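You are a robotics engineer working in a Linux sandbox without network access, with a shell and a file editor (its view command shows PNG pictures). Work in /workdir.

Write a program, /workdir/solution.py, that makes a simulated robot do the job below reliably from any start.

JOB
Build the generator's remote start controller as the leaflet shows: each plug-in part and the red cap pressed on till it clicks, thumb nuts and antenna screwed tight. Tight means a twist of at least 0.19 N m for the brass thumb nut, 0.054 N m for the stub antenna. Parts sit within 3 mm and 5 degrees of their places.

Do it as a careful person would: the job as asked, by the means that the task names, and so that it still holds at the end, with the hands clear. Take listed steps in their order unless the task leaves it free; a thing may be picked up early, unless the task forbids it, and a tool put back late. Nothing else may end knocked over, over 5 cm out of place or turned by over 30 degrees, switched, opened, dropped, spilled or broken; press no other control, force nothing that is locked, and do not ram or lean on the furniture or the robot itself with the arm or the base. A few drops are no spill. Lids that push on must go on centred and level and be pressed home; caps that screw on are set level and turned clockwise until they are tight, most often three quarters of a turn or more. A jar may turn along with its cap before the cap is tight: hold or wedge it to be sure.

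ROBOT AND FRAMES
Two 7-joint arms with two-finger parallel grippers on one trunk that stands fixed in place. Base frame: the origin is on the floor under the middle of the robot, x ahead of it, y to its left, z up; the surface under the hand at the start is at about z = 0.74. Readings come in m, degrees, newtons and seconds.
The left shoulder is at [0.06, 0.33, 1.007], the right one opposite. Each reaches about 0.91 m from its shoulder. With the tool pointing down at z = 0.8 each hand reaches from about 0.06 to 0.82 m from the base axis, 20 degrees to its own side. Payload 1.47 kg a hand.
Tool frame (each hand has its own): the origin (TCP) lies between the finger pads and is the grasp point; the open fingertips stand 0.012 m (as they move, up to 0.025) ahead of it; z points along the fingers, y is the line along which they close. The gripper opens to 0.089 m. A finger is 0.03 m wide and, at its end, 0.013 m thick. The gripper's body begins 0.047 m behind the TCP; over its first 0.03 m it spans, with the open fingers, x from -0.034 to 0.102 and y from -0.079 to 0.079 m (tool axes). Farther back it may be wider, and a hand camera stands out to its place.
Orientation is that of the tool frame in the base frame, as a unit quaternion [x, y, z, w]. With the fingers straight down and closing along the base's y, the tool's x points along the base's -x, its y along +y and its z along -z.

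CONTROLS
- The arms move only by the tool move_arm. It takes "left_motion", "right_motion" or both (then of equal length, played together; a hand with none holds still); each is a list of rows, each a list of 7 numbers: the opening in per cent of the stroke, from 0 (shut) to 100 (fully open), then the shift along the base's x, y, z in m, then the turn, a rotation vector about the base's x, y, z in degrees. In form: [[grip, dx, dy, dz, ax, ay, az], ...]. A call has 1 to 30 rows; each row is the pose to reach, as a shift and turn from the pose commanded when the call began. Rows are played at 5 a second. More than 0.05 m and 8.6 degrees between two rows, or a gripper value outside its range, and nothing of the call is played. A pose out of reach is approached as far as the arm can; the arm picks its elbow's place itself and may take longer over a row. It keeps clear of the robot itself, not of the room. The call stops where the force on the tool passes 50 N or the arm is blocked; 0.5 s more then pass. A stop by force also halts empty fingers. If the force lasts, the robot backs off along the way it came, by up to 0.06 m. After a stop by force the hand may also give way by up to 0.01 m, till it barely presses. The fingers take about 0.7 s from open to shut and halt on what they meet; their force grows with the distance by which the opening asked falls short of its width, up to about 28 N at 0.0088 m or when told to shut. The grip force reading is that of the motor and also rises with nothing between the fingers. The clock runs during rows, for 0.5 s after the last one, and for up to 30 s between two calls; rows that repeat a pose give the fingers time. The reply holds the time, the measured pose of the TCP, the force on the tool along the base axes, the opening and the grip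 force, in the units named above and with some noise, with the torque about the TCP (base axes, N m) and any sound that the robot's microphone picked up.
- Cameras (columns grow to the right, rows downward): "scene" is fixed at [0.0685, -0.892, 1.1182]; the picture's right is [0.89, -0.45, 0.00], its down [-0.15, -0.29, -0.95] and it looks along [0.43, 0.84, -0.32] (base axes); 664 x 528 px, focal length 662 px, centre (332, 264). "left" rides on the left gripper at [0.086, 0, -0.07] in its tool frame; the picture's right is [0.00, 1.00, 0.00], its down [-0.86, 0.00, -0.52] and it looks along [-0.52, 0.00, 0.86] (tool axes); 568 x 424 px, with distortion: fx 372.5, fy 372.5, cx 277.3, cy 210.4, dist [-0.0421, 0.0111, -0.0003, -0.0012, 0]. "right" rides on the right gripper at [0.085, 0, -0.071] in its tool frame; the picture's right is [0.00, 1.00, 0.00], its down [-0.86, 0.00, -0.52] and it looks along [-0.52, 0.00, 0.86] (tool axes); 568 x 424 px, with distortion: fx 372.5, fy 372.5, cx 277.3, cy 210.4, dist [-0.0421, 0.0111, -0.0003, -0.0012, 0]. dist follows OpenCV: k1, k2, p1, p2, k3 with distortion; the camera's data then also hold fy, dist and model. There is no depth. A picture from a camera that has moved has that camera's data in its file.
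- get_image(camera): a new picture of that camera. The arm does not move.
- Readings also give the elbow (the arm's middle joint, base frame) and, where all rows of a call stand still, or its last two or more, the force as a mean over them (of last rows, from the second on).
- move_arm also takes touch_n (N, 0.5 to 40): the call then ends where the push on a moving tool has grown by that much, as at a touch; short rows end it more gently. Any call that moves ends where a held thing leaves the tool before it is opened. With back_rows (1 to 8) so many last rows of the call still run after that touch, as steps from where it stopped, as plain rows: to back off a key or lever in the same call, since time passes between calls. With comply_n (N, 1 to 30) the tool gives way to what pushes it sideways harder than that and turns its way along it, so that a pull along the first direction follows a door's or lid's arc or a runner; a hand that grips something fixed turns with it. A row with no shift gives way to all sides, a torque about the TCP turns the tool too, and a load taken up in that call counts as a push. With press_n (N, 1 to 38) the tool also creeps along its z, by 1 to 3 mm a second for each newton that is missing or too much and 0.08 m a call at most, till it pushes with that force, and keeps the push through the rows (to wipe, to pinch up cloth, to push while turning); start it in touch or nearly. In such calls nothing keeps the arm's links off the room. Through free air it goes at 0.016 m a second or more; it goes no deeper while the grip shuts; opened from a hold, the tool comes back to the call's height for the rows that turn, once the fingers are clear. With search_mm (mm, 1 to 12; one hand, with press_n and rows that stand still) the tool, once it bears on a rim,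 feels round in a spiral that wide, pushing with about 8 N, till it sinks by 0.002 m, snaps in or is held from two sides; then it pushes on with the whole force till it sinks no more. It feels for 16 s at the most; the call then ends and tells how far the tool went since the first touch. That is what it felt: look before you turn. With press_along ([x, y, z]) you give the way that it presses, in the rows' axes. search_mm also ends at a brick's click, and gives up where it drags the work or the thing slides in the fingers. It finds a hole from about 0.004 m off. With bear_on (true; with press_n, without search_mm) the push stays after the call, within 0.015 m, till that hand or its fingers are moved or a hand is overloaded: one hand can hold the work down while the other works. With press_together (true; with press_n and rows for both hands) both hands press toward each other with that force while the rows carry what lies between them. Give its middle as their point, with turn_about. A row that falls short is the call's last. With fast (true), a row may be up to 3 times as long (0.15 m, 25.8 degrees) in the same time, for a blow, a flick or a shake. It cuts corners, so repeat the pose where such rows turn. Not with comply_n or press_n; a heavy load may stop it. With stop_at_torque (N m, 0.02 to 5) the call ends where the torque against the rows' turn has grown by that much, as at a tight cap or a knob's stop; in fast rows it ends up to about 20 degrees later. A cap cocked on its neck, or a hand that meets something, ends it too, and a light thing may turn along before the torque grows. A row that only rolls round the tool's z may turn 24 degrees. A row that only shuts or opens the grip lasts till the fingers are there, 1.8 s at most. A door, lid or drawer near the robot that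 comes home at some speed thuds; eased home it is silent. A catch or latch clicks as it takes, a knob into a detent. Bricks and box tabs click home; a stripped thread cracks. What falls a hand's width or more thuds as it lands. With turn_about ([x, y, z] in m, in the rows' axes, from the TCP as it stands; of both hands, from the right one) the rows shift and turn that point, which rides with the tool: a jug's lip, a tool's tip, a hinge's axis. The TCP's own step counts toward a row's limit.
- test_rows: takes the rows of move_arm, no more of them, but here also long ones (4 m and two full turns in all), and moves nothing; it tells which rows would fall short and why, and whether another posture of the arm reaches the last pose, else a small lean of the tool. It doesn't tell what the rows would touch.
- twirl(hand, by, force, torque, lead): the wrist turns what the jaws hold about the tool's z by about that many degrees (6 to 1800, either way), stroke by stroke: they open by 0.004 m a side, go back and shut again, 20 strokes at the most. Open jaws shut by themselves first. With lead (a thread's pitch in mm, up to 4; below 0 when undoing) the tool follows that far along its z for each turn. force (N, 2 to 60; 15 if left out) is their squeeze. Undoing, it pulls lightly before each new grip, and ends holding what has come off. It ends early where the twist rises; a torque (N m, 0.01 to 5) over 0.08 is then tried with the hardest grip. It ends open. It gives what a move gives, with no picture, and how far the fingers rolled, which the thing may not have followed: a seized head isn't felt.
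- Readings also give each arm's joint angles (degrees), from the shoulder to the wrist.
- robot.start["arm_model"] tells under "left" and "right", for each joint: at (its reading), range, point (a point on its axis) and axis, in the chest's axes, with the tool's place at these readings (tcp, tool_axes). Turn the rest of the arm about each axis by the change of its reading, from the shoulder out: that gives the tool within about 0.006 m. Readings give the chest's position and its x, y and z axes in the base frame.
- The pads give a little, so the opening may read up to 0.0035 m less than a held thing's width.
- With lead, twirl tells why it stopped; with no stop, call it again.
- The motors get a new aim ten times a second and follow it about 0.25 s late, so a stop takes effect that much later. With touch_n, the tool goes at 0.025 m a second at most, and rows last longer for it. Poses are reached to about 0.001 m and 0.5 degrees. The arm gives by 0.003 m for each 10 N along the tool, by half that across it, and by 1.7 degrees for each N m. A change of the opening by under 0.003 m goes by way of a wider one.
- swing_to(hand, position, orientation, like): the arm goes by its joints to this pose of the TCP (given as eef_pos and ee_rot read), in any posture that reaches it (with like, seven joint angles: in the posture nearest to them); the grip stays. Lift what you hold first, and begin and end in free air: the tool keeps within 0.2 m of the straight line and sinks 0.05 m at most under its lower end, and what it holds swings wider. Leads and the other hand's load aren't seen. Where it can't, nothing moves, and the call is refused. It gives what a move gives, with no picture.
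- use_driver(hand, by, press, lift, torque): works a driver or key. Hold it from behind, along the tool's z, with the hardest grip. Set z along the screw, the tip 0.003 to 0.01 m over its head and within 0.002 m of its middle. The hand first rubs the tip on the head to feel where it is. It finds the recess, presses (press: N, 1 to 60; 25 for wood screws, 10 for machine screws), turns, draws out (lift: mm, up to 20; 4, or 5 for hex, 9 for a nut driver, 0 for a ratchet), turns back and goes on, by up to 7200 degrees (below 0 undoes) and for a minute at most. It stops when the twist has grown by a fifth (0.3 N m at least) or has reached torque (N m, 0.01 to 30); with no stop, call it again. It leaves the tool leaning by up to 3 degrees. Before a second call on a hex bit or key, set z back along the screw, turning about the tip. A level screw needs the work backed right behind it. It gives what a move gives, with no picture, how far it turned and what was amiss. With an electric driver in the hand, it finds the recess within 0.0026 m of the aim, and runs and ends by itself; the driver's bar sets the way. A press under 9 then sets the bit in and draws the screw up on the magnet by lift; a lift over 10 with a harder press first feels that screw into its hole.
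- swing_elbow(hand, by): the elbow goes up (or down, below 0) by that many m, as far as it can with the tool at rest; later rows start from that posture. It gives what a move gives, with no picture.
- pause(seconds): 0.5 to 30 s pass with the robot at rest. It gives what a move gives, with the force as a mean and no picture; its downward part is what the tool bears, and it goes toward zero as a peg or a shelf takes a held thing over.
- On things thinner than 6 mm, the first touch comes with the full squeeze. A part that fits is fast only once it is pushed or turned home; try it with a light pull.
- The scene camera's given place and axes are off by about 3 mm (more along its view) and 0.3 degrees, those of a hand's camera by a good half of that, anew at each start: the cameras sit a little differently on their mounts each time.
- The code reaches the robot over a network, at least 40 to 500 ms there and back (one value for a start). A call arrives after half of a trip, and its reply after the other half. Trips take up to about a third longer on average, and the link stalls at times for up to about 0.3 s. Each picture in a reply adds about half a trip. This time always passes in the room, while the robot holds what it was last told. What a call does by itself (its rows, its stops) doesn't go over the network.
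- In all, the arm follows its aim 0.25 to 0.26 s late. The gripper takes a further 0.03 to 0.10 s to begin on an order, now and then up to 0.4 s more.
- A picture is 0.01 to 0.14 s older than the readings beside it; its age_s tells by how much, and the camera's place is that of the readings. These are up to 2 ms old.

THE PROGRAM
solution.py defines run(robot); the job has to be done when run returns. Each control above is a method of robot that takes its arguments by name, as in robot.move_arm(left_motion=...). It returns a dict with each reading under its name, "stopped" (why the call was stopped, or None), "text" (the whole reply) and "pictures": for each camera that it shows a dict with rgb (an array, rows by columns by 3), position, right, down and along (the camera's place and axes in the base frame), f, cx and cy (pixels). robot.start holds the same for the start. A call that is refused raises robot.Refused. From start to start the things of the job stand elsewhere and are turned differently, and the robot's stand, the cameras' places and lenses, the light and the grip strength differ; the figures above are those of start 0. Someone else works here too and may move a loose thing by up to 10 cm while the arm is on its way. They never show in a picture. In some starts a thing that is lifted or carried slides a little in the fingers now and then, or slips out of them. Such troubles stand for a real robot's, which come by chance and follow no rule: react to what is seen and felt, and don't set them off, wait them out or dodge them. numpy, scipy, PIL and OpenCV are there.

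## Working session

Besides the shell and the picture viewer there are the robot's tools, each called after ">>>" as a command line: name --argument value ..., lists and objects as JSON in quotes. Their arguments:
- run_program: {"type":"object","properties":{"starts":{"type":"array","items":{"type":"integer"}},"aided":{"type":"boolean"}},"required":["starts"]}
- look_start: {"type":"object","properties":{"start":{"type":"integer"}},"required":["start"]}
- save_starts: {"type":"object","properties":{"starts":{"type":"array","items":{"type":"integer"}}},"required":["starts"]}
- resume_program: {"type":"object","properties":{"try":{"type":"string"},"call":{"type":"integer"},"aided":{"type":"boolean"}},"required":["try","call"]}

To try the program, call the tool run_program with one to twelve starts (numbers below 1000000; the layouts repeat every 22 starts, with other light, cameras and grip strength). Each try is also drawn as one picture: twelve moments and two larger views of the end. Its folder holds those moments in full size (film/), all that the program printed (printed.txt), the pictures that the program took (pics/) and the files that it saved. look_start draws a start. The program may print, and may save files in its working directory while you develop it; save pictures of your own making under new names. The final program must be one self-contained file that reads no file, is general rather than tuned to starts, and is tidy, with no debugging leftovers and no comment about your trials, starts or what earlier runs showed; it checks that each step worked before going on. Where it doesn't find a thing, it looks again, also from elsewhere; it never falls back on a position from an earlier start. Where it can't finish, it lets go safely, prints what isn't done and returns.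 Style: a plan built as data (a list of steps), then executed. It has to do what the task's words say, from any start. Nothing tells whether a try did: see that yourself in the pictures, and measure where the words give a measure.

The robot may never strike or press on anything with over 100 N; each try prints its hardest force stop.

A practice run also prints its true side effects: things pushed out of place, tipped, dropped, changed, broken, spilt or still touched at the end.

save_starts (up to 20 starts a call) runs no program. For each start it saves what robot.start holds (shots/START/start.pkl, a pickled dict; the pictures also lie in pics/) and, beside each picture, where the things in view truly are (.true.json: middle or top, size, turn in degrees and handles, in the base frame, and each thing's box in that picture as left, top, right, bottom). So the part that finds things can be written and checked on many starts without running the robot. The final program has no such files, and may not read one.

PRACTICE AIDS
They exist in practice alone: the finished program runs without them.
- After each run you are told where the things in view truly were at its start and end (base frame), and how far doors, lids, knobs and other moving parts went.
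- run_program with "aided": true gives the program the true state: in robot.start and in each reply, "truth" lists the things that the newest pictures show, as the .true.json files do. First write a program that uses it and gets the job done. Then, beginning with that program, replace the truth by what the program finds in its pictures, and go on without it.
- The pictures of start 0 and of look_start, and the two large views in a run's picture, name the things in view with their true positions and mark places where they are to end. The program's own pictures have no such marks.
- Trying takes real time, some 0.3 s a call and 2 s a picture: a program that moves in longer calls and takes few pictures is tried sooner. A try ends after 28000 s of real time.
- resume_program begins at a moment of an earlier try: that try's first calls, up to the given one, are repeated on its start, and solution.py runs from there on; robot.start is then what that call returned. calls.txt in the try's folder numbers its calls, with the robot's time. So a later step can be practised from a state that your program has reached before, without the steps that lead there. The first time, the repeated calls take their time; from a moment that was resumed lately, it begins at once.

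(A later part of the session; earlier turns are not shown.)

```bash
cd /workdir; cat src/h_arm.py src/i_search.py
```

```text
# ---------------------------------------------------------------- an arm

STROKE = 88.9 * MM


class Trouble(Exception):
    """Something did not go as planned."""


class Refusal(Trouble):
    """The robot would not carry out a call."""


class Arm:
    """One arm with its gripper and camera."""

    def __init__(self, robot, name):
        start = robot.start
        self.robot, self.name, self.side = robot, name, 1 if name == 'left' else -1
        self.kinematics = Kinematics(start['arm_model'][name], pose(np.array(start['chest axes']).T, start['chest position']))
        self.camera = Camera()
        self.read(start)
        self.first_view = self.view(start)
        self.mount = inv(self.tool) @ self.first_view.stated
        self.opening = self.gap
        self.load = self.hold = self.source = None
        self.clicked = False

    def read(self, reply):
        def value(key):
            return np.array(reply[f'{self.name}_{key}'], float)
        self.tool = pose(Rotation.from_quat(value('ee_rot')).as_matrix(), value('eef_pos'))
        self.joints, self.gap = value('joint angles'), float(value('finger_gap'))
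        self.force, self.torque = value('contact_force'), value('torque')
        self.stopped, self.text = reply['stopped'], reply['text']

    def call(self, control, **arguments):
        try:
            reply = getattr(self.robot, control)(**arguments)
        except self.robot.Refused as refusal:
            raise Refusal(f'{control} was refused: {refusal}') from None
        self.clicked |= bool(re.search('heard:.*(snap|click)', reply['text']))
        if control != 'get_image':
            self.read(reply)
        return reply

    def play(self, steps, openings=None, **options):
        """Plays steps (shifts and turns from where the tool stands) as the rows of one call."""
        steps = np.asarray(steps, float)
        grips = np.clip(100 * np.broadcast_to(self.opening if openings is None else openings, len(steps)) / STROKE, 0, 100)
        rows = np.c_[grips, steps[:, :3], np.degrees(steps[:, 3:])].tolist()
        self.call('move_arm', **{f'{self.name}_motion': rows}, **{key: value for key, value in options.items() if value})

    def move(self, target, speed=0.2, rest=0, **options):
        """Moves the tool straight to a pose, and stays there for `rest` rows."""
        while True:
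            step = step_between(self.tool, target)
            count = max(1, math.ceil(np.linalg.norm(step[:3]) / (0.2 * speed)), math.ceil(math.degrees(np.linalg.norm(step[3:])) / 8))
            shares = np.minimum(np.arange(1, count + rest + 1) / count, 1)
            self.play(shares[:30, None] * step, **options)
            if len(shares) <= 30 or self.stopped:
                return

    def settle(self, target, speed=0.1, **options):
        """Moves to a pose, and corrects what the arm misses it by."""
        for _ in range(3):
            self.move(target, speed, **options)
            if self.stopped or np.linalg.norm(self.force) > 6 or distance(self.tool, target) < 0.7 * MM and angle_between(self.tool, target) < 0.4:
                return

    def press(self, force, **options):
        """Pushes the tool straight down with a force."""
        self.play(np.zeros((2 if options else 5, 6)), press_n=force, press_along=[0, 0, -1], **options)

    def tighten(self, degrees, torque, **options):
        """Turns what is between the fingers clockwise; tells whether the twist rose to the torque."""
        self.call('twirl', hand=self.name, by=degrees, force=15, torque=torque, **options)
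        return 'rose to the torque' in self.text

    def move_by(self, offset, **options):
        self.move(shift(*offset) @ self.tool, **options)

    def set_opening(self, opening):
        self.opening = opening
        self.play(np.zeros((1, 6)))

    def swing(self, target, joints):
        self.call('swing_to', hand=self.name, position=target[:3, 3].tolist(),
                  orientation=Rotation.from_matrix(target[:3, :3]).as_quat().tolist(), like=joints.tolist())

    def view(self, reply):
        gripper = fingers_shape(round(self.gap / MM)).solids + knuckles(self.gap / MM)
        return View(reply['pictures'][self.name], self.camera, Hull([(solid, self.tool) for solid in gripper]))

    def picture(self):
        reply = self.call('get_image', camera=self.name)
        self.tool = View(reply['pictures'][self.name], self.camera).stated @ inv(self.mount)
        return self.view(reply)

    def looking(self, point, reach, elevation, azimuth):
        """The tool's pose at which the camera looks at a point from `reach` away."""
        along = heading(azimuth) * math.cos(math.radians(elevation)) - Z * math.sin(math.radians(elevation))
        right = heading(azimuth + 90)
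        return pose(np.array([right, np.cross(along, right), along]).T, point - reach * along) @ inv(self.mount)

    def spine(self, joints):
        """Points around the forearm and the wrist in each posture."""
        _, points, _ = self.kinematics.forward(joints)
        shares = np.linspace(0, 1, 9)[:, None]
        spine = np.concatenate([points[:, None, a] * (1 - shares) + points[:, None, b] * shares for a, b in ((3, 4), (4, 6))], 1)
        return (spine[:, :, None] + 0.05 * np.array([X, -X, Y, -Y, -Z])).reshape(len(joints), -1, 3)

    def room(self, terrain, joints):
        """The clearance of the arm, the gripper and its load in each posture."""
        tools = self.kinematics.forward(joints)[0]
        parts = [self.spine(joints), apply(tools, gripper_outline(round(self.gap / MM)))]
        if self.load:
            parts.append(apply(tools @ self.hold, self.load.shape.outside[::3]))
        return terrain.room(np.concatenate(parts, 1))

    def ease(self, terrain, tools):
        """How well the arm reaches each pose and the space above it (0 at best; minus infinity: not at all)."""
        joints, reached = self.kinematics.inverse(tools)
        above, lifted = self.kinematics.inverse(shift(z=0.06) @ tools, joints, rounds=10)
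        low, high = self.kinematics.limits.T
        margin = np.min([np.minimum(q - low, high - q)[:, 1:].min(1) for q in (joints, above)], 0)
        clear = terrain.room(self.spine(joints)) > 8 * MM
        return np.where(reached & lifted & clear, np.minimum(margin - 25, 0) / 25, -np.inf)

# ---------------------------------------------------------------- colours

# material: its lit colour, how much its brightness varies, how often it is shaded, how much white shine it shows
MATERIALS = {
    'table': ((112, 88, 69), 0.12, 0.15, 17), 'wood': ((174, 152, 123), 0.12, 0.15, 14), 'slot': ((78, 66, 51), 0.3, 0.1, 8),
    'grey': ((132, 134, 143), 0.12, 0.4, 16), 'metal': ((131, 132, 136), 0.26, 0.45, 35), 'cream': ((160, 150, 136), 0.3, 0.9, 45),
    'black': ((20, 18, 17), 0.4, 1.0, 30), 'hole': ((45, 42, 40), 0.3, 0.5, 21), 'paper': ((165, 160, 150), 0.15, 0.4, 14),
    'pcb': ((38, 89, 58), 0.12, 0.9, 34), 'brass': ((112, 81, 21), 0.3, 0.25, 20), 'yellow': ((180, 148, 18), 0.16, 0.4, 45),
    'green': ((50, 138, 72), 0.13, 0.7, 35), 'red': ((190, 40, 34), 0.12, 0.85, 40), 'blue': ((45, 85, 167), 0.13, 0.7, 35),
    'orange': ((167, 73, 16), 0.17, 0.85, 33),
}
MATERIAL_INDEX = {name: i for i, name in enumerate([*MATERIALS, 'any'])} | {'print': len(MATERIALS)}
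LEVELS = 48
CELL = 4 * MM
GRID = np.stack(np.meshgrid(np.arange(0.1, 1.2, CELL), np.arange(-0.8, 0.8, CELL), [0], indexing='ij'), -1)[:, :, 0]


def colour_bins(rgb):
    levels = (np.sqrt(np.clip(rgb, 0, 255) / 256) * LEVELS).astype(np.int32)
    return levels @ np.array([LEVELS ** 2, LEVELS, 1], np.int32)


def colour_density(bins, blur):
    counts = np.bincount(bins.ravel(), minlength=LEVELS ** 3).reshape([LEVELS] * 3)
    return ndimage.gaussian_filter((counts / bins.size).astype(np.float32), blur).ravel()


def material_colours(colour, spread, shade, shine, count):
    """Colours that a material shows: lit or shaded, with some white shine, and blurred into the table at its edges."""
    rng = np.random.default_rng(0)
    light = np.exp(spread * rng.normal(size=(count, 1)) + 0.04 * rng.normal(size=(count, 3)))
    light *= np.where(rng.random((count, 1)) < shade, rng.uniform(0.25, 1, (count, 1)), 1)
    rgb = light * colour + shine * rng.exponential(size=(count, 1))
    table = np.multiply(MATERIALS['table'][0], rng.uniform(0.4, 1.1, (count, 1)))
    return rgb + np.maximum(rng.uniform(-2.5, 0.4, (count, 1)), 0) * (table - rgb) + rng.normal(0, 1.5, (count, 3))


def material_densities(balance):
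    """How likely each colour is on each material, for a camera with the given colour gains."""
    tables = [colour_density(colour_bins(material_colours(*look, 150000) * balance), 0.6) for look in MATERIALS.values()]
    return np.log(np.array(tables + [0 * tables[0]], np.float32) + 1e-7)


def learn_colours(camera, views):
    """Sets what a camera expects of each material and of the room at large."""
    bins = np.concatenate([view.bins[::2, ::2][view.open[::2, ::2]] for view in views])
    camera.materials = material_densities(camera.balance)
    camera.room = np.logaddexp(camera.materials[MATERIAL_INDEX['table']] - 0.5, np.log(colour_density(bins, 3) + 3e-6)).astype(np.float32)


def balance_colours(camera, thing, views):
    """Takes a camera's colour gains from the grey and wooden tops of a thing."""
    skin, gains = thing.shape.skin, []
    for view, material in itertools.product(views, ('grey', 'wood')):
        points = apply(thing.T, skin.points[(skin.materials == material) & (unit(skin.areas)[:, 2] > 0.9)])
        rgb = sample(view.rgb, view.project(points[view.shows(points)])[None])[0].astype(float)
        gains.append(np.log(np.where(rgb.max(1, keepdims=True) < 252, rgb + 0.5, np.nan) / MATERIALS[material][0]))
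    gains = np.vstack(gains)
    brightness = np.nan_to_num(gains.mean(1), nan=1)
    camera.balance = np.exp(np.median(brightness) + np.nanmedian(gains - brightness[:, None], 0))


class Evidence:
    """Tells how much better a thing at some pose would explain a picture than the known things do."""

    def __init__(self, view, known=(), in_hand=False):
        self.view, self.to_camera, self.fields = view, inv(view.place), {}
        placed = [(solid, thing.T) for thing in known for solid in thing.shape.solids if solid.material in MATERIALS] + view.gripper.placed
        self.depths = np.where(view.open | in_hand, view.depths([pair for pair in placed if not pair[0].flat]) + 1.5 * MM, 0).ravel()
        explained, covered = view.camera.room[view.bins], {}
        for solid, T in placed:
            view.paint(covered.setdefault(solid.material, np.zeros_like(view.bins, np.uint8)), apply(T, solid.corners))
        for material, mask in covered.items():
            mask = cv2.dilate(mask, np.ones((5, 5), np.uint8)) > 0
            explained[mask] = np.maximum(explained[mask], view.camera.materials[MATERIAL_INDEX[material], view.bins[mask]])
        self.explained = explained.ravel()

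    def find(self, local):
        """Where points in the camera's frame are in the picture, the numbers of those pixels, and whether they show."""
        uv = self.view.pixels(local)
        u, v = (np.clip(uv[..., k] + 0.5, 0, size - 1).astype(np.int32) for k, size in enumerate(self.view.size))
        pixel = v * self.view.size[0] + u
        return uv, pixel, local[..., 2] < self.depths[pixel]

    def odds(self, local, materials):
        """The log odds for materials at points in the camera's frame, and whether the picture shows them."""
        _, pixel, shown = self.find(local)
        odds = self.view.camera.materials[materials, self.view.bins.ravel()[pixel]] - self.explained[pixel]
        return np.clip(odds, -2.5, 5), shown & (materials != MATERIAL_INDEX['any'])

    def seen_from(self, shape, poses):
        """The poses in the camera's frame, and along which of the SIGHTS each is seen."""
        local = (self.to_camera @ poses).astype(np.float32)
        return local, np.argmin(np.einsum('nji,nj->ni', local[:, :3, :3], apply(local, shape.middle)) @ SIGHTS.T, 1)

    def colours(self, shape, poses):
        """For each pose: the log odds summed over the area that shows (mm2), and that area."""
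        looks, (local, sight) = shape.looks, self.seen_from(shape, poses)
        odds, shown = self.odds(apply(local, looks.points[sight]), looks.materials[sight])
        areas = looks.areas[sight] * shown
        return np.stack([np.sum(areas * odds, 1), areas.sum(1)])

    def edges(self, shape, poses, blur):
        """For each pose: the length (mm) of its edges that the picture confirms within `blur` pixels, and that it should show."""
        if blur not in self.fields:
            self.fields[blur] = cv2.GaussianBlur(self.view.edge_field(), None, blur) * (2.5 * blur)
        lines, (local, sight) = shape.lines, self.seen_from(shape, poses)
        points, spans = apply(local, lines.points[sight]), lines.spans[sight] @ local[:, :3, :3].transpose(0, 2, 1)
        uv, _, shown = self.find(points)
        x, y = (spans[..., k] * points[..., 2] - points[..., k] * spans[..., 2] for k in (0, 1))
        field = sample(self.fields[blur], uv)
        found = np.clip((field[..., 0] * (y * y - x * x) - field[..., 1] * 2 * x * y) / (x * x + y * y + 1e-20), -0.3, 1)
        lengths = lines.lengths[sight] * shown
        return np.stack([np.sum(lengths * found, 1), lengths.sum(1)])


def colour_merit(evidence, shape, poses):
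    return sum(e.colours(shape, poses)[0] for e in evidence)


def full_merit(evidence, shape, poses, blur):
    """How well each pose explains the pictures, by colours and by edges."""
    found, total = sum(e.edges(shape, poses, blur) for e in evidence)
    return colour_merit(evidence, shape, poses) + 14 * (found - 0.25 * total)


def sightings(evidence, material, heights, searched, size, count):
    """The places over the GRID's `searched` cells, at one of some heights, that show a material in patches of a size."""
    points = np.array([GRID + np.asarray(height)[..., None] * Z for height in heights])
    wider, merits = ndimage.binary_dilation(searched, iterations=14), np.zeros(points.shape[:3], np.float32)
    for layer, merit in zip(points, merits):
        total = seen = 0
        for e in evidence:
            odds, shown = e.odds(apply(e.to_camera, layer[wider]).astype(np.float32), MATERIAL_INDEX[material])
            total, seen = total + np.maximum(odds, 0) * shown, seen + shown
        merit[wider] = total / (seen + 0.7)
        merit[:] = cv2.GaussianBlur(merit, None, size / CELL / 3) - 0.8 * cv2.GaussianBlur(merit, None, size / CELL)
    reach = 2 * round(size / CELL / 2) + 1
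    peaks = np.flatnonzero((merits == ndimage.maximum_filter(merits, (2 * len(points), reach, reach))) & (merits > 0.08) & searched)
    return points.reshape(-1, 3)[peaks[np.argsort(-merits.ravel()[peaks])[:count]]]


def distinct(kind, poses, scores, count, apart):
    """The best poses that differ from each other by a share of the thing's size."""
    shape, order, kept = kind.shape, np.argsort(-scores), []
    marks = shape.middle + shape.radius * np.array([Z, -Z] if kind.round else [X, -X, Z])
    places = apply(poses[order], marks)
    alive = np.ones(len(order), bool)
    while alive.any() and len(kept) < count:
        kept.append(order[alive.argmax()])
        for twin in poses[kept[-1]] @ kind.symmetries[:1 if kind.round else None]:
            alive &= np.linalg.norm(places - apply(twin, marks), axis=2).max(1) > apart * shape.radius
    return poses[kept]


def climb(shape, poses, rate, spread, settle=lambda poses: poses, rounds=8, tries=16, axes=np.eye(3)):
    """Improves each pose by random steps along and about some axes, which get smaller."""
    rng = np.random.default_rng(0)
    centre = shift(*shape.middle)
    for size in np.geomspace(1, 0.15, rounds):
        steps = rng.normal(size=(len(poses), tries, 6)) * spread * size @ np.kron(np.eye(2), axes.T)
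        steps[:, 0] = 0
        trials = settle((nudge((poses @ centre)[:, None], steps) @ inv(centre)).reshape(-1, 4, 4))
        scores = rate(trials).reshape(len(poses), tries)
        poses = trials[scores.argmax(1) + tries * np.arange(len(poses))]
    return poses, scores.max(1)


def assess(shape, T, evidence):
    """How well a pose explains the pictures: in all, by colours, and by the share of its edges that show."""
    odds, area = sum(e.colours(shape, T[None]) for e in evidence)[:, 0]
    found, total = sum(e.edges(shape, T[None], 1) for e in evidence)[:, 0]
    return SimpleNamespace(T=T, merit=full_merit(evidence, shape, T[None], 1)[0], odds=odds / (area + 100), area=area, support=found / (total + 10))


def plausible(fit, support=0.25):
    return fit.odds > 0.5 and fit.support > support


def overhead(views, height):
    """The pictures laid flat on the GRID at a height and blended, and which cells they show."""
    total = weight = 0
    for view in views:
        uv = view.project(GRID + height * Z)
        shown = sample(view.open.astype(np.float32), uv)[..., None] / np.sum((GRID + height * Z - view.eye) ** 2, 2, keepdims=True) ** 2
        total, weight = total + shown * sample(cv2.blur(view.rgb, (3, 3)), uv) / view.camera.balance, weight + shown
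    return (total / np.maximum(weight, 1e-6)).astype(np.float32), weight[..., 0] > 0


def top_view(kind, yaw):
    """How a large thing looks at its level, in the GRID's cells, and where its origin lies in that."""
    solids = [s for s in kind.shape.solids if s.material in MATERIALS and s.corners[:, 2].min() < kind.level + 0.02]
    outlines = [apply(turn(Z, yaw), s.corners)[:, :2] / CELL for s in solids]
    low, high = np.floor(np.vstack(outlines).min(0)) - 4, np.ceil(np.vstack(outlines).max(0)) + 4
    picture = np.full((*(3 * (high - low)).astype(int), 3), MATERIALS['table'][0], np.float32)
    for solid, outline in sorted(zip(solids, outlines), key=lambda pair: pair[0].corners[:, 2].max()):
        cv2.fillConvexPoly(picture, cv2.convexHull((3 * (outline - low)[:, ::-1] + 1.5).astype(np.int32)), MATERIALS[solid.material][0])
    return cv2.resize(picture, None, fx=1 / 3, fy=1 / 3, interpolation=cv2.INTER_AREA), -low * CELL


def outline_matches(kind, views, table, searched):
    """Rough poses at which the GRID's `searched` cells look like a large thing from above."""
    mosaic, shown = overhead(views, table + kind.level)
    mosaic[~(shown & searched)] = MATERIALS['table'][0]
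    poses, scores = [], []
    for yaw in range(0, 360, 5) if kind is BOARD else range(-130, -49, 4):
        picture, origin = top_view(kind, yaw)
        picture -= picture.mean((0, 1))
        match = np.maximum(cv2.matchTemplate(mosaic, picture, cv2.TM_CCORR), 0) / np.sum(picture ** 2)
        mean, square = (cv2.blur(image, picture.shape[1::-1], anchor=(0, 0))[:len(match), :match.shape[1]] for image in (mosaic, mosaic ** 2))
        merit = match * np.minimum(match, 0.5) / np.sqrt((square - mean ** 2).sum(2) + 10) * picture.std()
        cell = np.unravel_index(merit.argmax(), merit.shape)
        poses.append(pose(rot(Z, yaw), GRID[cell] + np.r_[origin, table]))
        scores.append(merit.max())
    return distinct(kind, np.array(poses), np.array(scores), 4, 0.05)


def locate_large(kind, evidence, table, searched):
    """The level pose of a large thing that fits the pictures best, and the share of its edges that are seen there."""
    def rate(trials):
        return colour_merit(evidence, kind.shape, trials)

    views = [e.view for e in evidence]
    if kind is COVER:
        points = sightings(evidence, kind.key, [table + kind.key_point[2]], searched, 0.04, 4)
        poses = np.array([shift(*point) @ turn(Z, yaw) @ shift(*-kind.key_point) for point in points for yaw in range(0, 360, 6)])
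        if not len(poses):
            return None, 0
        poses = distinct(kind, poses, rate(poses), 4, 0.3)
    else:
        poses = outline_matches(kind, views, table, searched)
    climbed = climb(kind.shape, poses, rate, np.r_[12 * MM, 12 * MM, 0, 0, 0, 0.08], rounds=10)
    poses = [*distinct(kind, *climbed, 2, 0.05), *poses]
    views = sorted(views, key=lambda view: -view.shows(apply(poses[0], kind.shape.edges.points[::10])).sum())[:4]
    for reaches, kept in (((20, 14, 8, 4) if kind is LEAFLET else (8, 6, 4), 2), ((3, 3, 2), 1)):
        poses = [fit_edges(kind.shape, T, views, reaches, sigma=LEVEL) for T in poses]
        supports = [found / (total + 100) for found, total in (edge_support(kind.shape, T, views) for T in poses)]
        poses = [poses[k] for k in np.argsort(supports)[::-1][:kept]]
    return poses[0], max(supports)


def firm_ground(table, things):
    """The terrain without the loose parts."""
    return Terrain(table, [thing for thing in things if thing.fitted or thing.kind.large and thing.kind is not LEAFLET])


def locate_part(kind, point, evidence, terrain, others, thorough=True):
    """The best pose of a small part near a point: at rest on the terrain, or else leaning on it or on the `others`."""
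    shape, views = kind.shape, [e.view for e in evidence]
    feet = np.vstack([shape.corners, shape.edges.points[::8]])

    def settle(poses, floating=False):
        points, middles = apply(poses, feet), apply(poses, shape.middle)[:, None]
        sink = (terrain.height(points - 1.5 * MM * unit(points - middles)) - points[..., 2]).max(1)
        poses[:, 2, 3] += np.maximum(sink - 2 * MM, 0) if floating else sink
        return poses

    def placed(orientations, points):
        return np.array([shift(*point) @ T @ shift(*-kind.key_point) for T in orientations for point in points])

    def search(poses, count, spread, floating):
        scores = full_merit(evidence, shape, settle(poses, floating), 3)
        for blur, size, kept, apart in ((3, 1, count, 0.4), (1, 0.3, count // 2, 0.15)):
            poses, scores = climb(shape, distinct(kind, poses, scores, kept, apart), lambda trials: full_merit(evidence, shape, trials, blur),
                                  size * spread, lambda trials: settle(trials, floating), 10 if floating else 6)
        poses = [*distinct(kind, poses, scores, 3, 0.1)]
        poses += [fit_edges(shape, T, views, (2, 2, 2), others, NEAR if floating else RESTING) for T in poses]
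        return max((assess(shape, T, evidence) for T in poses), key=lambda fit: fit.merit)

    yaws = [turn(Z, yaw) for yaw in range(0, 360, 15)]
    resting = [yaw @ rest for rest in kind.rests for yaw in (yaws[:1] if kind.round and abs(rest[2, 2]) > 0.99 else yaws)]
    offsets = [0 * X] + [radius * MM * heading(a) for radius, count in ((5, 6), (10, 10))[:1 + thorough] for a in np.arange(count) * 360 / count]
    at_rest = search(placed(resting, point + offsets), 24 if thorough else 10, np.r_[3 * MM, 3 * MM, 0, 0, 0, 0.15], False)
    if not thorough:
        return at_rest
    any_way, leaning = [pose(R) for R in Rotation.random(2000, 0).as_matrix()], at_rest
    for _ in range(2):
        poses = np.vstack([placed(any_way, [apply(leaning.T, kind.key_point)]), [leaning.T]])
        leaning = search(poses, 24, np.r_[[2.5 * MM] * 3, [0.15] * 3], True)
    props = others.depth(apply(leaning.T, feet)) > -3 * MM
    doubt = 0.25 if props.any() else 0.7
    return leaning if leaning.merit - doubt * leaning.area > at_rest.merit else at_rest


def locate_held(shape, T, evidence, axes):
    """The pose of a thing between the fingers, whose frame has the given axes: near T, unless it has clearly slid."""
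    views, freedom = [e.view for e in evidence], np.array([MM, 0.1 * MM, MM, 0.002, 0.04, 0.002])
    poses = np.array([T] * 24)
    for blur, size, kept in ((3, 4, 24), (3, 2, 12), (1, 0.7, 6)):
        poses, scores = climb(shape, poses[:kept], lambda trials: full_merit(evidence, shape, trials, blur), size * freedom, axes=axes)
        poses = poses[np.argsort(-scores)]
    near, slid = (assess(shape, fit_edges(shape, start, views, reaches, None, sigma, axes=axes), evidence) for start, reaches, sigma in (
        (T, (4, 3, 2, 2), (1 * MM, 0.3 * MM, 0.4 * MM, 0.01, 0.03, 0.01)), (poses[0], (2, 2, 2), (1 * MM, 0.3 * MM, 1 * MM, 0.01, 0.03, 0.01))))
    return slid if slid.support > near.support + 0.08 and slid.merit > near.merit else near


def evidence_for(point, evidence, others, count=4):
    """The pictures that show a point best: from close by and from different sides."""
    left, chosen = [e for e in evidence if e.view.shows(point[None], others, 20)[0]], []
    while left and len(chosen) < count:
        def cost(e):
            alike = sum(max(0, unit(e.view.eye - point) @ unit(c.view.eye - point) - 0.8) for c in chosen)
            return np.linalg.norm(e.view.eye - point) + alike
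        chosen.append(left.pop(np.argmin([cost(e) for e in left])))
    return chosen


def hull_near(point, things, reach=0.07):
    """The opaque solids of the things around a point."""
    def near(solid, T):
        corners = apply(T, solid.corners)
        return np.all(corners.min(0) < point + reach) and np.all(corners.max(0) > point - (reach, reach, 0.02))
    return Hull([(solid, thing.T) for thing in things for solid in thing.shape.opaque if near(solid, thing.T)])


def best_guesses(guesses, wanted, known, support):
    """The things of the wanted kinds that the best of some fits stand for, no two in one place."""
    found, missing = [], list(wanted)
    for kind, fit in sorted(guesses, key=lambda guess: -guess[1].merit * guess[1].support):
        thing = Thing(kind, fit.T)
        others = found + [other for other in known if not other.kind.large]
        if kind in missing and plausible(fit, support) and all(np.linalg.norm(thing.centre - other.centre) > 0.014 for other in others):
            found.append(thing)
            missing.remove(kind)
    return found


def find_parts(wanted, views, table, known, searched):
    """Looks in the GRID's `searched` cells for small parts of the wanted kinds; returns those it finds."""
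    evidence, found = [Evidence(view, known) for view in views], []
    terrain = firm_ground(table, known)
    ground = ndimage.minimum_filter(terrain.height(GRID), 3)
    for key in dict.fromkeys(kind.key for kind in wanted):
        kinds, guesses = [kind for kind in wanted if kind.key == key], []
        for point in sightings(evidence, key, [ground + rise * MM for rise in (7, 17, 27)], searched, 0.025, len(kinds) + 6):
            others = hull_near(point, known + found)
            near = evidence_for(point, evidence, others)
            for thorough in (False, True) if near else ():
                fits = [(kind, locate_part(kind, point, near, terrain, others, thorough)) for kind in dict.fromkeys(kinds)]
                guesses += fits
                if any(plausible(fit, 0.45) for _, fit in fits) or all(fit.odds < 0.3 for _, fit in fits):
                    break
            if len(best_guesses(guesses, kinds, known + found, 0.38)) == len(kinds):
                break
        found += best_guesses(guesses, kinds, known + found, 0.28)
    return found
```

```bash
cd /workdir; cat src/j_grips.py src/k_station.py
```

```text
# ---------------------------------------------------------------- ways to hold things

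PAD_HALF, PAD_LENGTH = 15 * MM, 36 * MM
STEEPEST = 63
FIRM = 0.45
FINE = (1, 2, 3, 5)


def tool_axes(closing, lean):
    """The tool's orientation with the fingers closing along a level line, leaning about it from straight down."""
    return rot(closing, lean) @ np.array([np.cross(closing, -Z), closing, -Z]).T


def square_ways(thing, most_lean=180):
    """Pairs of the thing's pose and a tool orientation in that frame at which the pads lie flat on it."""
    kind, T = thing.kind, thing.T
    if not kind.round:
        leans = [lean for lean in range(-180, 180, 5) if abs(lean) <= most_lean]
        return [(T, tool_axes(heading(yaw), lean)) for yaw in range(0, 360, 90) for lean in leans]
    T = T @ turn(Z, math.degrees(math.atan2(T[2, 1], T[2, 0])))
    leans = [lean for lean in range(-180, 180, 10) if abs(lean) <= most_lean]
    return [(twin, tool_axes(side * Y, lean)) for twin in T @ kind.symmetries[:12] for side in SIDES for lean in leans]


def rough_ways(thing):
    """The same for pinching it from any side, just to get it out of where it lies."""
    return [(thing.T, thing.T[:3, :3].T @ tool_axes(heading(yaw), lean)) for yaw in range(0, 360, 10) for lean in range(-45, 46, 15)]


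@functools.cache
def finger_sweep(width_mm, slack_mm):
    """Points on the fingers as they close from `slack_mm` beside a thing onto it; the first eight are their tips' corners."""
    inner, outer = width_mm / 2 + 0.5, width_mm / 2 + slack_mm + 12.5
    points = [(x, y, 0) for x in (-15, 15) for y in (inner, outer)]
    points += [(x, y, 0) for x in np.linspace(-10, 10, 5) for y in (inner, (inner + outer) / 2, outer)]
    points += [(x, y, -z) for x in (-15, 15) for y in (inner, outer) for z in (4, 8, 13, 19, 26, 33)]
    points += [(x, y, -z) for x in (-15, 15) for y in np.linspace(inner, outer, 4)[1:3] for z in (0, 8, 19)]
    return np.array([(x, side * y, z) for x, y, z in points for side in SIDES]) * MM + fingertip(width_mm * MM) * Z


def hold_on(points, tips):
    """How well a pad covers the points that it presses on, for each place of its tip."""
    x, _, z = np.moveaxis(points[::1 + len(points) // 50] - tips[:, None], 2, 0)
    inside = np.minimum(PAD_HALF - np.abs(x), np.minimum(-z, z + PAD_LENGTH))
    return np.minimum(inside.max(1) / (8 * MM), 1) + np.minimum(np.mean(inside > 0, 1), 0.7)


def grips_on(kind, ways, terrain):
    """Grips that reach down on a thing as far as the terrain lets them, or less far."""
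    asides = np.array([0] if kind.large else [-9, -4.5, 0, 4.5, 9] if kind.round else range(-18, 19, 3)) * MM
    backs = np.array([0, 1.5, 3, 5, 7, 9, 11, 14, 18]) * MM
    rows = []
    for way, (T, R) in enumerate(ways):
        up, local = T[2, :3] @ R, kind.handle_points @ R
        low, high = local[:, 1].min(), local[:, 1].max()
        width = round((high - low) / MM)
        if -up[2] < math.cos(math.radians(STEEPEST)) or abs(up[1]) > 0.7 or width > 75:
            continue
        sides = [local[np.abs(local[:, 1] - y) < MM] for y in (low, high)]
        middle = (sides[0].mean(0) + sides[1].mean(0)) / 2
        down, ahead = unit(-up * (1, 0, 1)), fingertip(width * MM) * Z
        tips = [middle[0], (low + high) / 2, middle[2]] + asides[:, None] * np.cross(Y, down)
        fingers = (finger_sweep(width, 1.5) + (tips - ahead)[:, None]) @ R.T
        placed = apply(T, fingers)
        drops = np.minimum((placed[..., 2] - terrain.height(placed, 1)).min(1) - 0.8 * MM,
                           (fingers[..., 2].min(1) - kind.floor) / max(T[2, 2], 0.01))
        tips = (tips[:, None] + (drops[:, None] - backs)[..., None] * down).reshape(-1, 3)
        holds = np.minimum(*(hold_on(side, tips) for side in sides))
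        skew = np.linalg.norm((sides[0].mean(0) - sides[1].mean(0))[::2]) / (high - low)
        firmness = holds - skew - np.abs(tips[:, 0] - middle[0]) / (60 * MM)
        rows += [(T, pose(R, R @ (tips[k] - ahead)), width, firmness[k], way) for k in np.flatnonzero(holds > 0.3)]
    if not rows:
        return None
    return SimpleNamespace(**dict(zip(('starts', 'poses', 'widths', 'firmness', 'ways'), map(np.array, zip(*rows)))))


def rate_tools(arm, terrain, tools, widths, ways, slack_mm, tilt_cost):
    """How good each pose of the tool is, by tilt, room and reach (minus infinity: not possible)."""
    merit = -tilt_cost * (1 - tilt_of(tools) / 180) * 2
    room = np.where(tilt_of(tools) > 180 - STEEPEST, 5 * MM, 0)
    for stage, width in itertools.product(range(3), np.unique(widths)):
        chosen = np.flatnonzero((widths == width) & (room > 0.9 * MM))
        if len(chosen) and stage < 2:
            points = finger_sweep(width, slack_mm)[:None if stage else 8]
            room[chosen] = terrain.room(apply(tools[chosen], points), 3, FINE)
        elif len(chosen):
            room[chosen] = np.minimum(room[chosen], terrain.room(apply(tools[chosen], palm_outline(width)), 1, (3, 8)) * 0.63)
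    merit = np.where(room > 0.9 * MM, merit + np.sqrt(np.maximum(room, 0) / (5 * MM)), -np.inf)
    chosen = np.flatnonzero(np.isfinite(merit))
    if arm and len(chosen):
        _, first, way = np.unique(ways[chosen], return_index=True, return_inverse=True)
        merit[chosen] += arm.ease(terrain, tools[chosen[first]])[way]
    return merit


def rate_taking(arm, terrain, grips, chosen):
    """The merits of the chosen grips where the thing lies, firmness included."""
    tools = grips.starts[chosen] @ grips.poses[chosen]
    return grips.firmness[chosen] + rate_tools(arm, terrain, tools, grips.widths[chosen], grips.ways[chosen], 1.5, 0.5)


def rate_at(arm, terrain, grips, chosen, places, tilt_cost):
    """The merits of the chosen grips with the thing at each of some places (grips x places)."""
    g, p = (index.ravel() for index in np.meshgrid(chosen, np.arange(len(places)), indexing='ij'))
    ways = grips.ways[g] * len(places) + p
    return rate_tools(arm, terrain, places[p] @ grips.poses[g], grips.widths[g], ways, 2, tilt_cost).reshape(len(chosen), len(places))


def best_of(grips, chosen, merits, count):
    """The places in `chosen` of the best grips, two of each way at the most."""
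    order, taken = np.argsort(-merits)[:np.isfinite(merits).sum()], collections.Counter()
    kept = []
    for k in order:
        taken[grips.ways[chosen[k]]] += 1
        if taken[grips.ways[chosen[k]]] <= 2 and len(kept) < count:
            kept.append(k)
    return np.array(kept, int)


def planned_grip(arm, terrain, grips, k, goal, merit):
    """A grip to carry out, with the fingers as far open as the room beside the thing allows."""
    tool, width = grips.starts[k] @ grips.poses[k], grips.widths[k]
    rooms = {slack: terrain.room(apply(tool, finger_sweep(width, slack)), 20, FINE) for slack in (6, 4.5, 3, 2.2, 1.5)}
    slack = max(rooms, key=lambda slack: min(slack * MM, 1.3 * rooms[slack]))
    return SimpleNamespace(arm=arm, start=grips.starts[k], pose=grips.poses[k], width=width * MM, slack=slack * MM,
                           goal=goal, merit=merit, firmness=grips.firmness[k])


def direct_grip(arms, terrain, thing, goals, most_lean):
    """The best grip for taking a thing from where it lies to one of the goals, or None."""
    grips, options = grips_on(thing.kind, square_ways(thing, most_lean), terrain), []
    for arm in arms if grips else ():
        taking = rate_taking(arm, terrain, grips, slice(None))
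        chosen = np.argsort(-taking)[:min(np.isfinite(taking).sum(), 6000 // len(goals))]
        if len(chosen):
            merits = taking[chosen, None] + rate_at(arm, terrain, grips, chosen, goals, 1.5)
            k, goal = np.unravel_index(merits.argmax(), merits.shape)
            if np.isfinite(merits.max()):
                options.append(planned_grip(arm, terrain, grips, chosen[k], goals[goal], merits.max()))
    return max(options, key=lambda grip: grip.merit, default=None)


def laid_down(kind, T):
    """A thing in T's orientation, lying on the plane z = 0 with its middle over the origin."""
    T = pose(T[:3, :3])
    return shift(*-apply(T, kind.shape.middle)[:2], -apply(T, kind.shape.corners)[:, 2].min()) @ T


@functools.cache
def bare_floor():
    return Terrain(0.0, [])


@functools.cache
def stages_of(kind):
    """The ways to leave a kind of part lying, each with the grips that take it from there."""
    stages = []
    for rest in kind.rests:
        T, upright = laid_down(kind, rest), tilt_of(rest) < 1
        if kind.footing(-Z) > 3 * MM if upright else 70 < tilt_of(rest) < 110:
            grips = grips_on(kind, square_ways(Thing(kind, T), 0 if upright else 60), bare_floor())
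            tools = SimpleNamespace(poses=grips.starts @ grips.poses, widths=grips.widths, ways=grips.ways)
            stages.append(SimpleNamespace(T=T, upright=upright, grips=grips, tools=tools,
                                          taking=rate_taking(None, bare_floor(), grips, slice(None))))
    return stages


def ways_on(arms, terrain, stage, goals, most_lean):
    """How to go on from a stage: (arm, grips, their worth) for taking the part to a goal, or for standing it up."""
    grips, options = stage.grips, []
    leans, usable = 180 - tilt_of(grips.poses), np.isfinite(stage.taking) & (grips.firmness > FIRM)
    for arm in arms:
        chosen = np.flatnonzero(usable & (leans < most_lean + 1))
        if len(goals) and len(chosen):
            chosen = chosen[best_of(grips, chosen, stage.taking[chosen], 24) if len(goals) > 2 else slice(None)]
            options.append((arm, chosen, grips.firmness[chosen] + rate_at(arm, terrain, grips, chosen, goals, 1.5).max(1) + 1))
        if not stage.upright:
            chosen = np.flatnonzero(usable)
            options.append((arm, chosen, grips.firmness[chosen] - 0.02 * np.abs(leans[chosen] - 40) - 1.5))
    best = [best_of(grips, chosen, worth + stage.taking[chosen] - grips.firmness[chosen], 10) for _, chosen, worth in options]
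    return [(arm, chosen[k], worth[k]) for (arm, chosen, worth), k in zip(options, best) if len(k)]


def staging_grip(arms, terrain, thing, spots, goals, most_lean, rough=False, gap=0.0):
    """The best grip for laying a part on one of the free spots so that it is better to take from there, or None.

    A rough grip lays it down as it lay; with a gap it is let go that far above the spot."""
    kind, options = thing.kind, []
    grips = grips_on(kind, rough_ways(thing) if rough else square_ways(thing), terrain)
    if not grips:
        return None
    takings = {arm: rate_taking(arm, terrain, grips, slice(None)) for arm in arms}
    yaws = np.array([turn(Z, yaw) for yaw in range(0, 360, 20)])
    for stage in [SimpleNamespace(T=laid_down(kind, thing.T), upright=False)] if rough else stages_of(kind):
        onward = [] if rough else ways_on(arms, terrain, stage, goals, most_lean)

        @functools.cache
        def prospects(spot):
            worths = [np.full(len(yaws), 3.0 if stage.upright else -2.0)]
            for next_arm, chosen, worth in onward:
                worths.append((worth[:, None] + rate_at(next_arm, terrain, stage.tools, chosen, shift(*spot) @ yaws, 0.5)).max(0))
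            return np.max(worths, 0)

        for (arm, taking), twin in itertools.product(takings.items(), kind.symmetries[:1 if rough else None:12 if kind.round else 1]):
            usable, laid = np.flatnonzero(np.isfinite(taking)), shift(z=gap) @ stage.T @ twin
            first = usable[best_of(grips, usable, taking[usable] + rate_at(None, bare_floor(), grips, usable, laid[None], 0.5)[:, 0], 10)]
            for spot, worth in spots[arm] if len(first) else ():
                places = shift(*spot) @ yaws @ laid
                merits = taking[first, None] + rate_at(arm, terrain, grips, first, places, 0.5)
                if np.isfinite(merits.max()):
                    merits += prospects(tuple(spot)) + worth - thing.moves * (not stage.upright)
                    k, place = np.unravel_index(merits.argmax(), merits.shape)
                    options.append(planned_grip(arm, terrain, grips, first[k], places[place], merits.max()))
    return max(options, key=lambda grip: grip.merit, default=None)

# ---------------------------------------------------------------- getting about

class Station:
    """The robot's two arms and what it knows of the table."""
    RISES = (0, 0.03, 0.06, 0.1, 0.15, 0.21)
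    SWING_ROOM = 13 * MM

    def __init__(self, robot):
        self.arms = self.left, self.right = [Arm(robot, name) for name in ('left', 'right')]
        self.table = 0.74
        self.things = []
        self.mapped = None, None

    def lying(self, *without):
        """The things that no hand holds."""
        return [thing for thing in self.things if thing not in without and all(thing is not arm.load for arm in self.arms)]

    def terrain(self, *without):
        things = self.lying(*without)
        state = [self.table] + [(thing.name, thing.T.tobytes()) for thing in things]
        if state != self.mapped[0]:
            self.mapped = state, Terrain(self.table, things)
        return self.mapped[1]

    def ladder(self, arm, T, joints):
        """The poses straight above one that the arm reaches: each with its rise and posture."""
        poses = np.array([shift(z=rise) @ T for rise in self.RISES])
        postures, reached = arm.kinematics.inverse(poses, joints, rounds=15)
        return [rung for rung, ok in zip(zip(self.RISES, poses, postures), reached) if ok] or [(0, T, joints)]

    def route(self, arm, target, joints):
        """The lowest two poses, over the tool and over the target, between which the arm swings clear."""
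        pairs = itertools.product(self.ladder(arm, arm.tool, arm.joints), self.ladder(arm, target, joints))
        for start, end in sorted(pairs, key=lambda pair: pair[0][0] + pair[1][0]):
            count = 4 + int(np.abs(end[2] - start[2]).max() / 3)
            if arm.room(self.terrain(), np.linspace(start[2], end[2], count)).min() >= self.SWING_ROOM:
                return start, end
        return None

    def approach(self, arm, target, last):
        """Brings the tool to a pose in a posture from which it can go on to the `last` pose."""
        joints = arm.kinematics.inverse(last[None])[0]
        self.travel(arm, target, arm.kinematics.inverse(target[None], joints, rounds=15)[0][0])

    def travel(self, arm, target, joints):
        """Brings the tool to a pose in free air, over whatever is in the way."""
        self.park(self.right if arm is self.left else self.left)
        route = self.route(arm, target, joints)
        if not route:
            self.park(arm)
        self.swing(arm, target, route or self.route(arm, target, joints))

    def swing(self, arm, target, route):
        if not route:
            raise Trouble('there is no clear way')
        (rise, above, _), (drop, over, posture) = route
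        if rise:
            arm.move(above)
        try:
            arm.swing(over, posture)
        except Refusal:
            self.creep(arm, posture)
        if drop and not arm.stopped:
            arm.move(target)
        if arm.stopped or distance(arm.tool, target) > 5 * MM:
            raise Trouble(f'the {arm.name} arm did not get where it was sent')

    def creep(self, arm, posture):
        """Follows the way of a swing with plain moves."""
        count = 2 + int(np.abs(posture - arm.joints).max() / 25)
        for T in arm.kinematics.forward(np.linspace(arm.joints, posture, count)[1:])[0]:
            arm.move(T)
            if arm.stopped:
                return

    def park(self, arm):
        """Takes an arm up and to its own side."""
        rest = pose(rot(Z, -20 * arm.side) @ rot(Y, 180), (0.3, 0.45 * arm.side, self.table + 0.3))
        if distance(arm.tool, rest) > 0.02:
            self.swing(arm, rest, self.route(arm, rest, arm.kinematics.inverse(rest[None])[0][0]))

    def look_from(self, arm, poses):
        """A picture from the first of the tool's poses that is clear and within reach."""
        poses = np.array(poses)
        postures, reached = arm.kinematics.inverse(poses)
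        usable = np.flatnonzero(reached & (arm.room(self.terrain(), postures) >= self.SWING_ROOM))
        if not len(usable):
            return None
        self.travel(arm, poses[usable[0]], postures[usable[0]])
        arm.play(np.zeros((1, 6)))
        return arm.picture()

    def look_at(self, arm, point, reach, elevation, azimuth):
        """A picture of a point, from as near the given direction as can be."""
        changes = itertools.product((0, -10, 10, -20, 20), (0, -15, 15, -30, 30, -50, 50), (0, 0.04, 0.08))
        changes = sorted(changes, key=lambda c: abs(c[0]) + abs(c[1]) / 2 + 300 * c[2])
        return self.look_from(arm, [arm.looking(point, reach + far, min(elevation + up, 85), azimuth + aside) for up, aside, far in changes])
```

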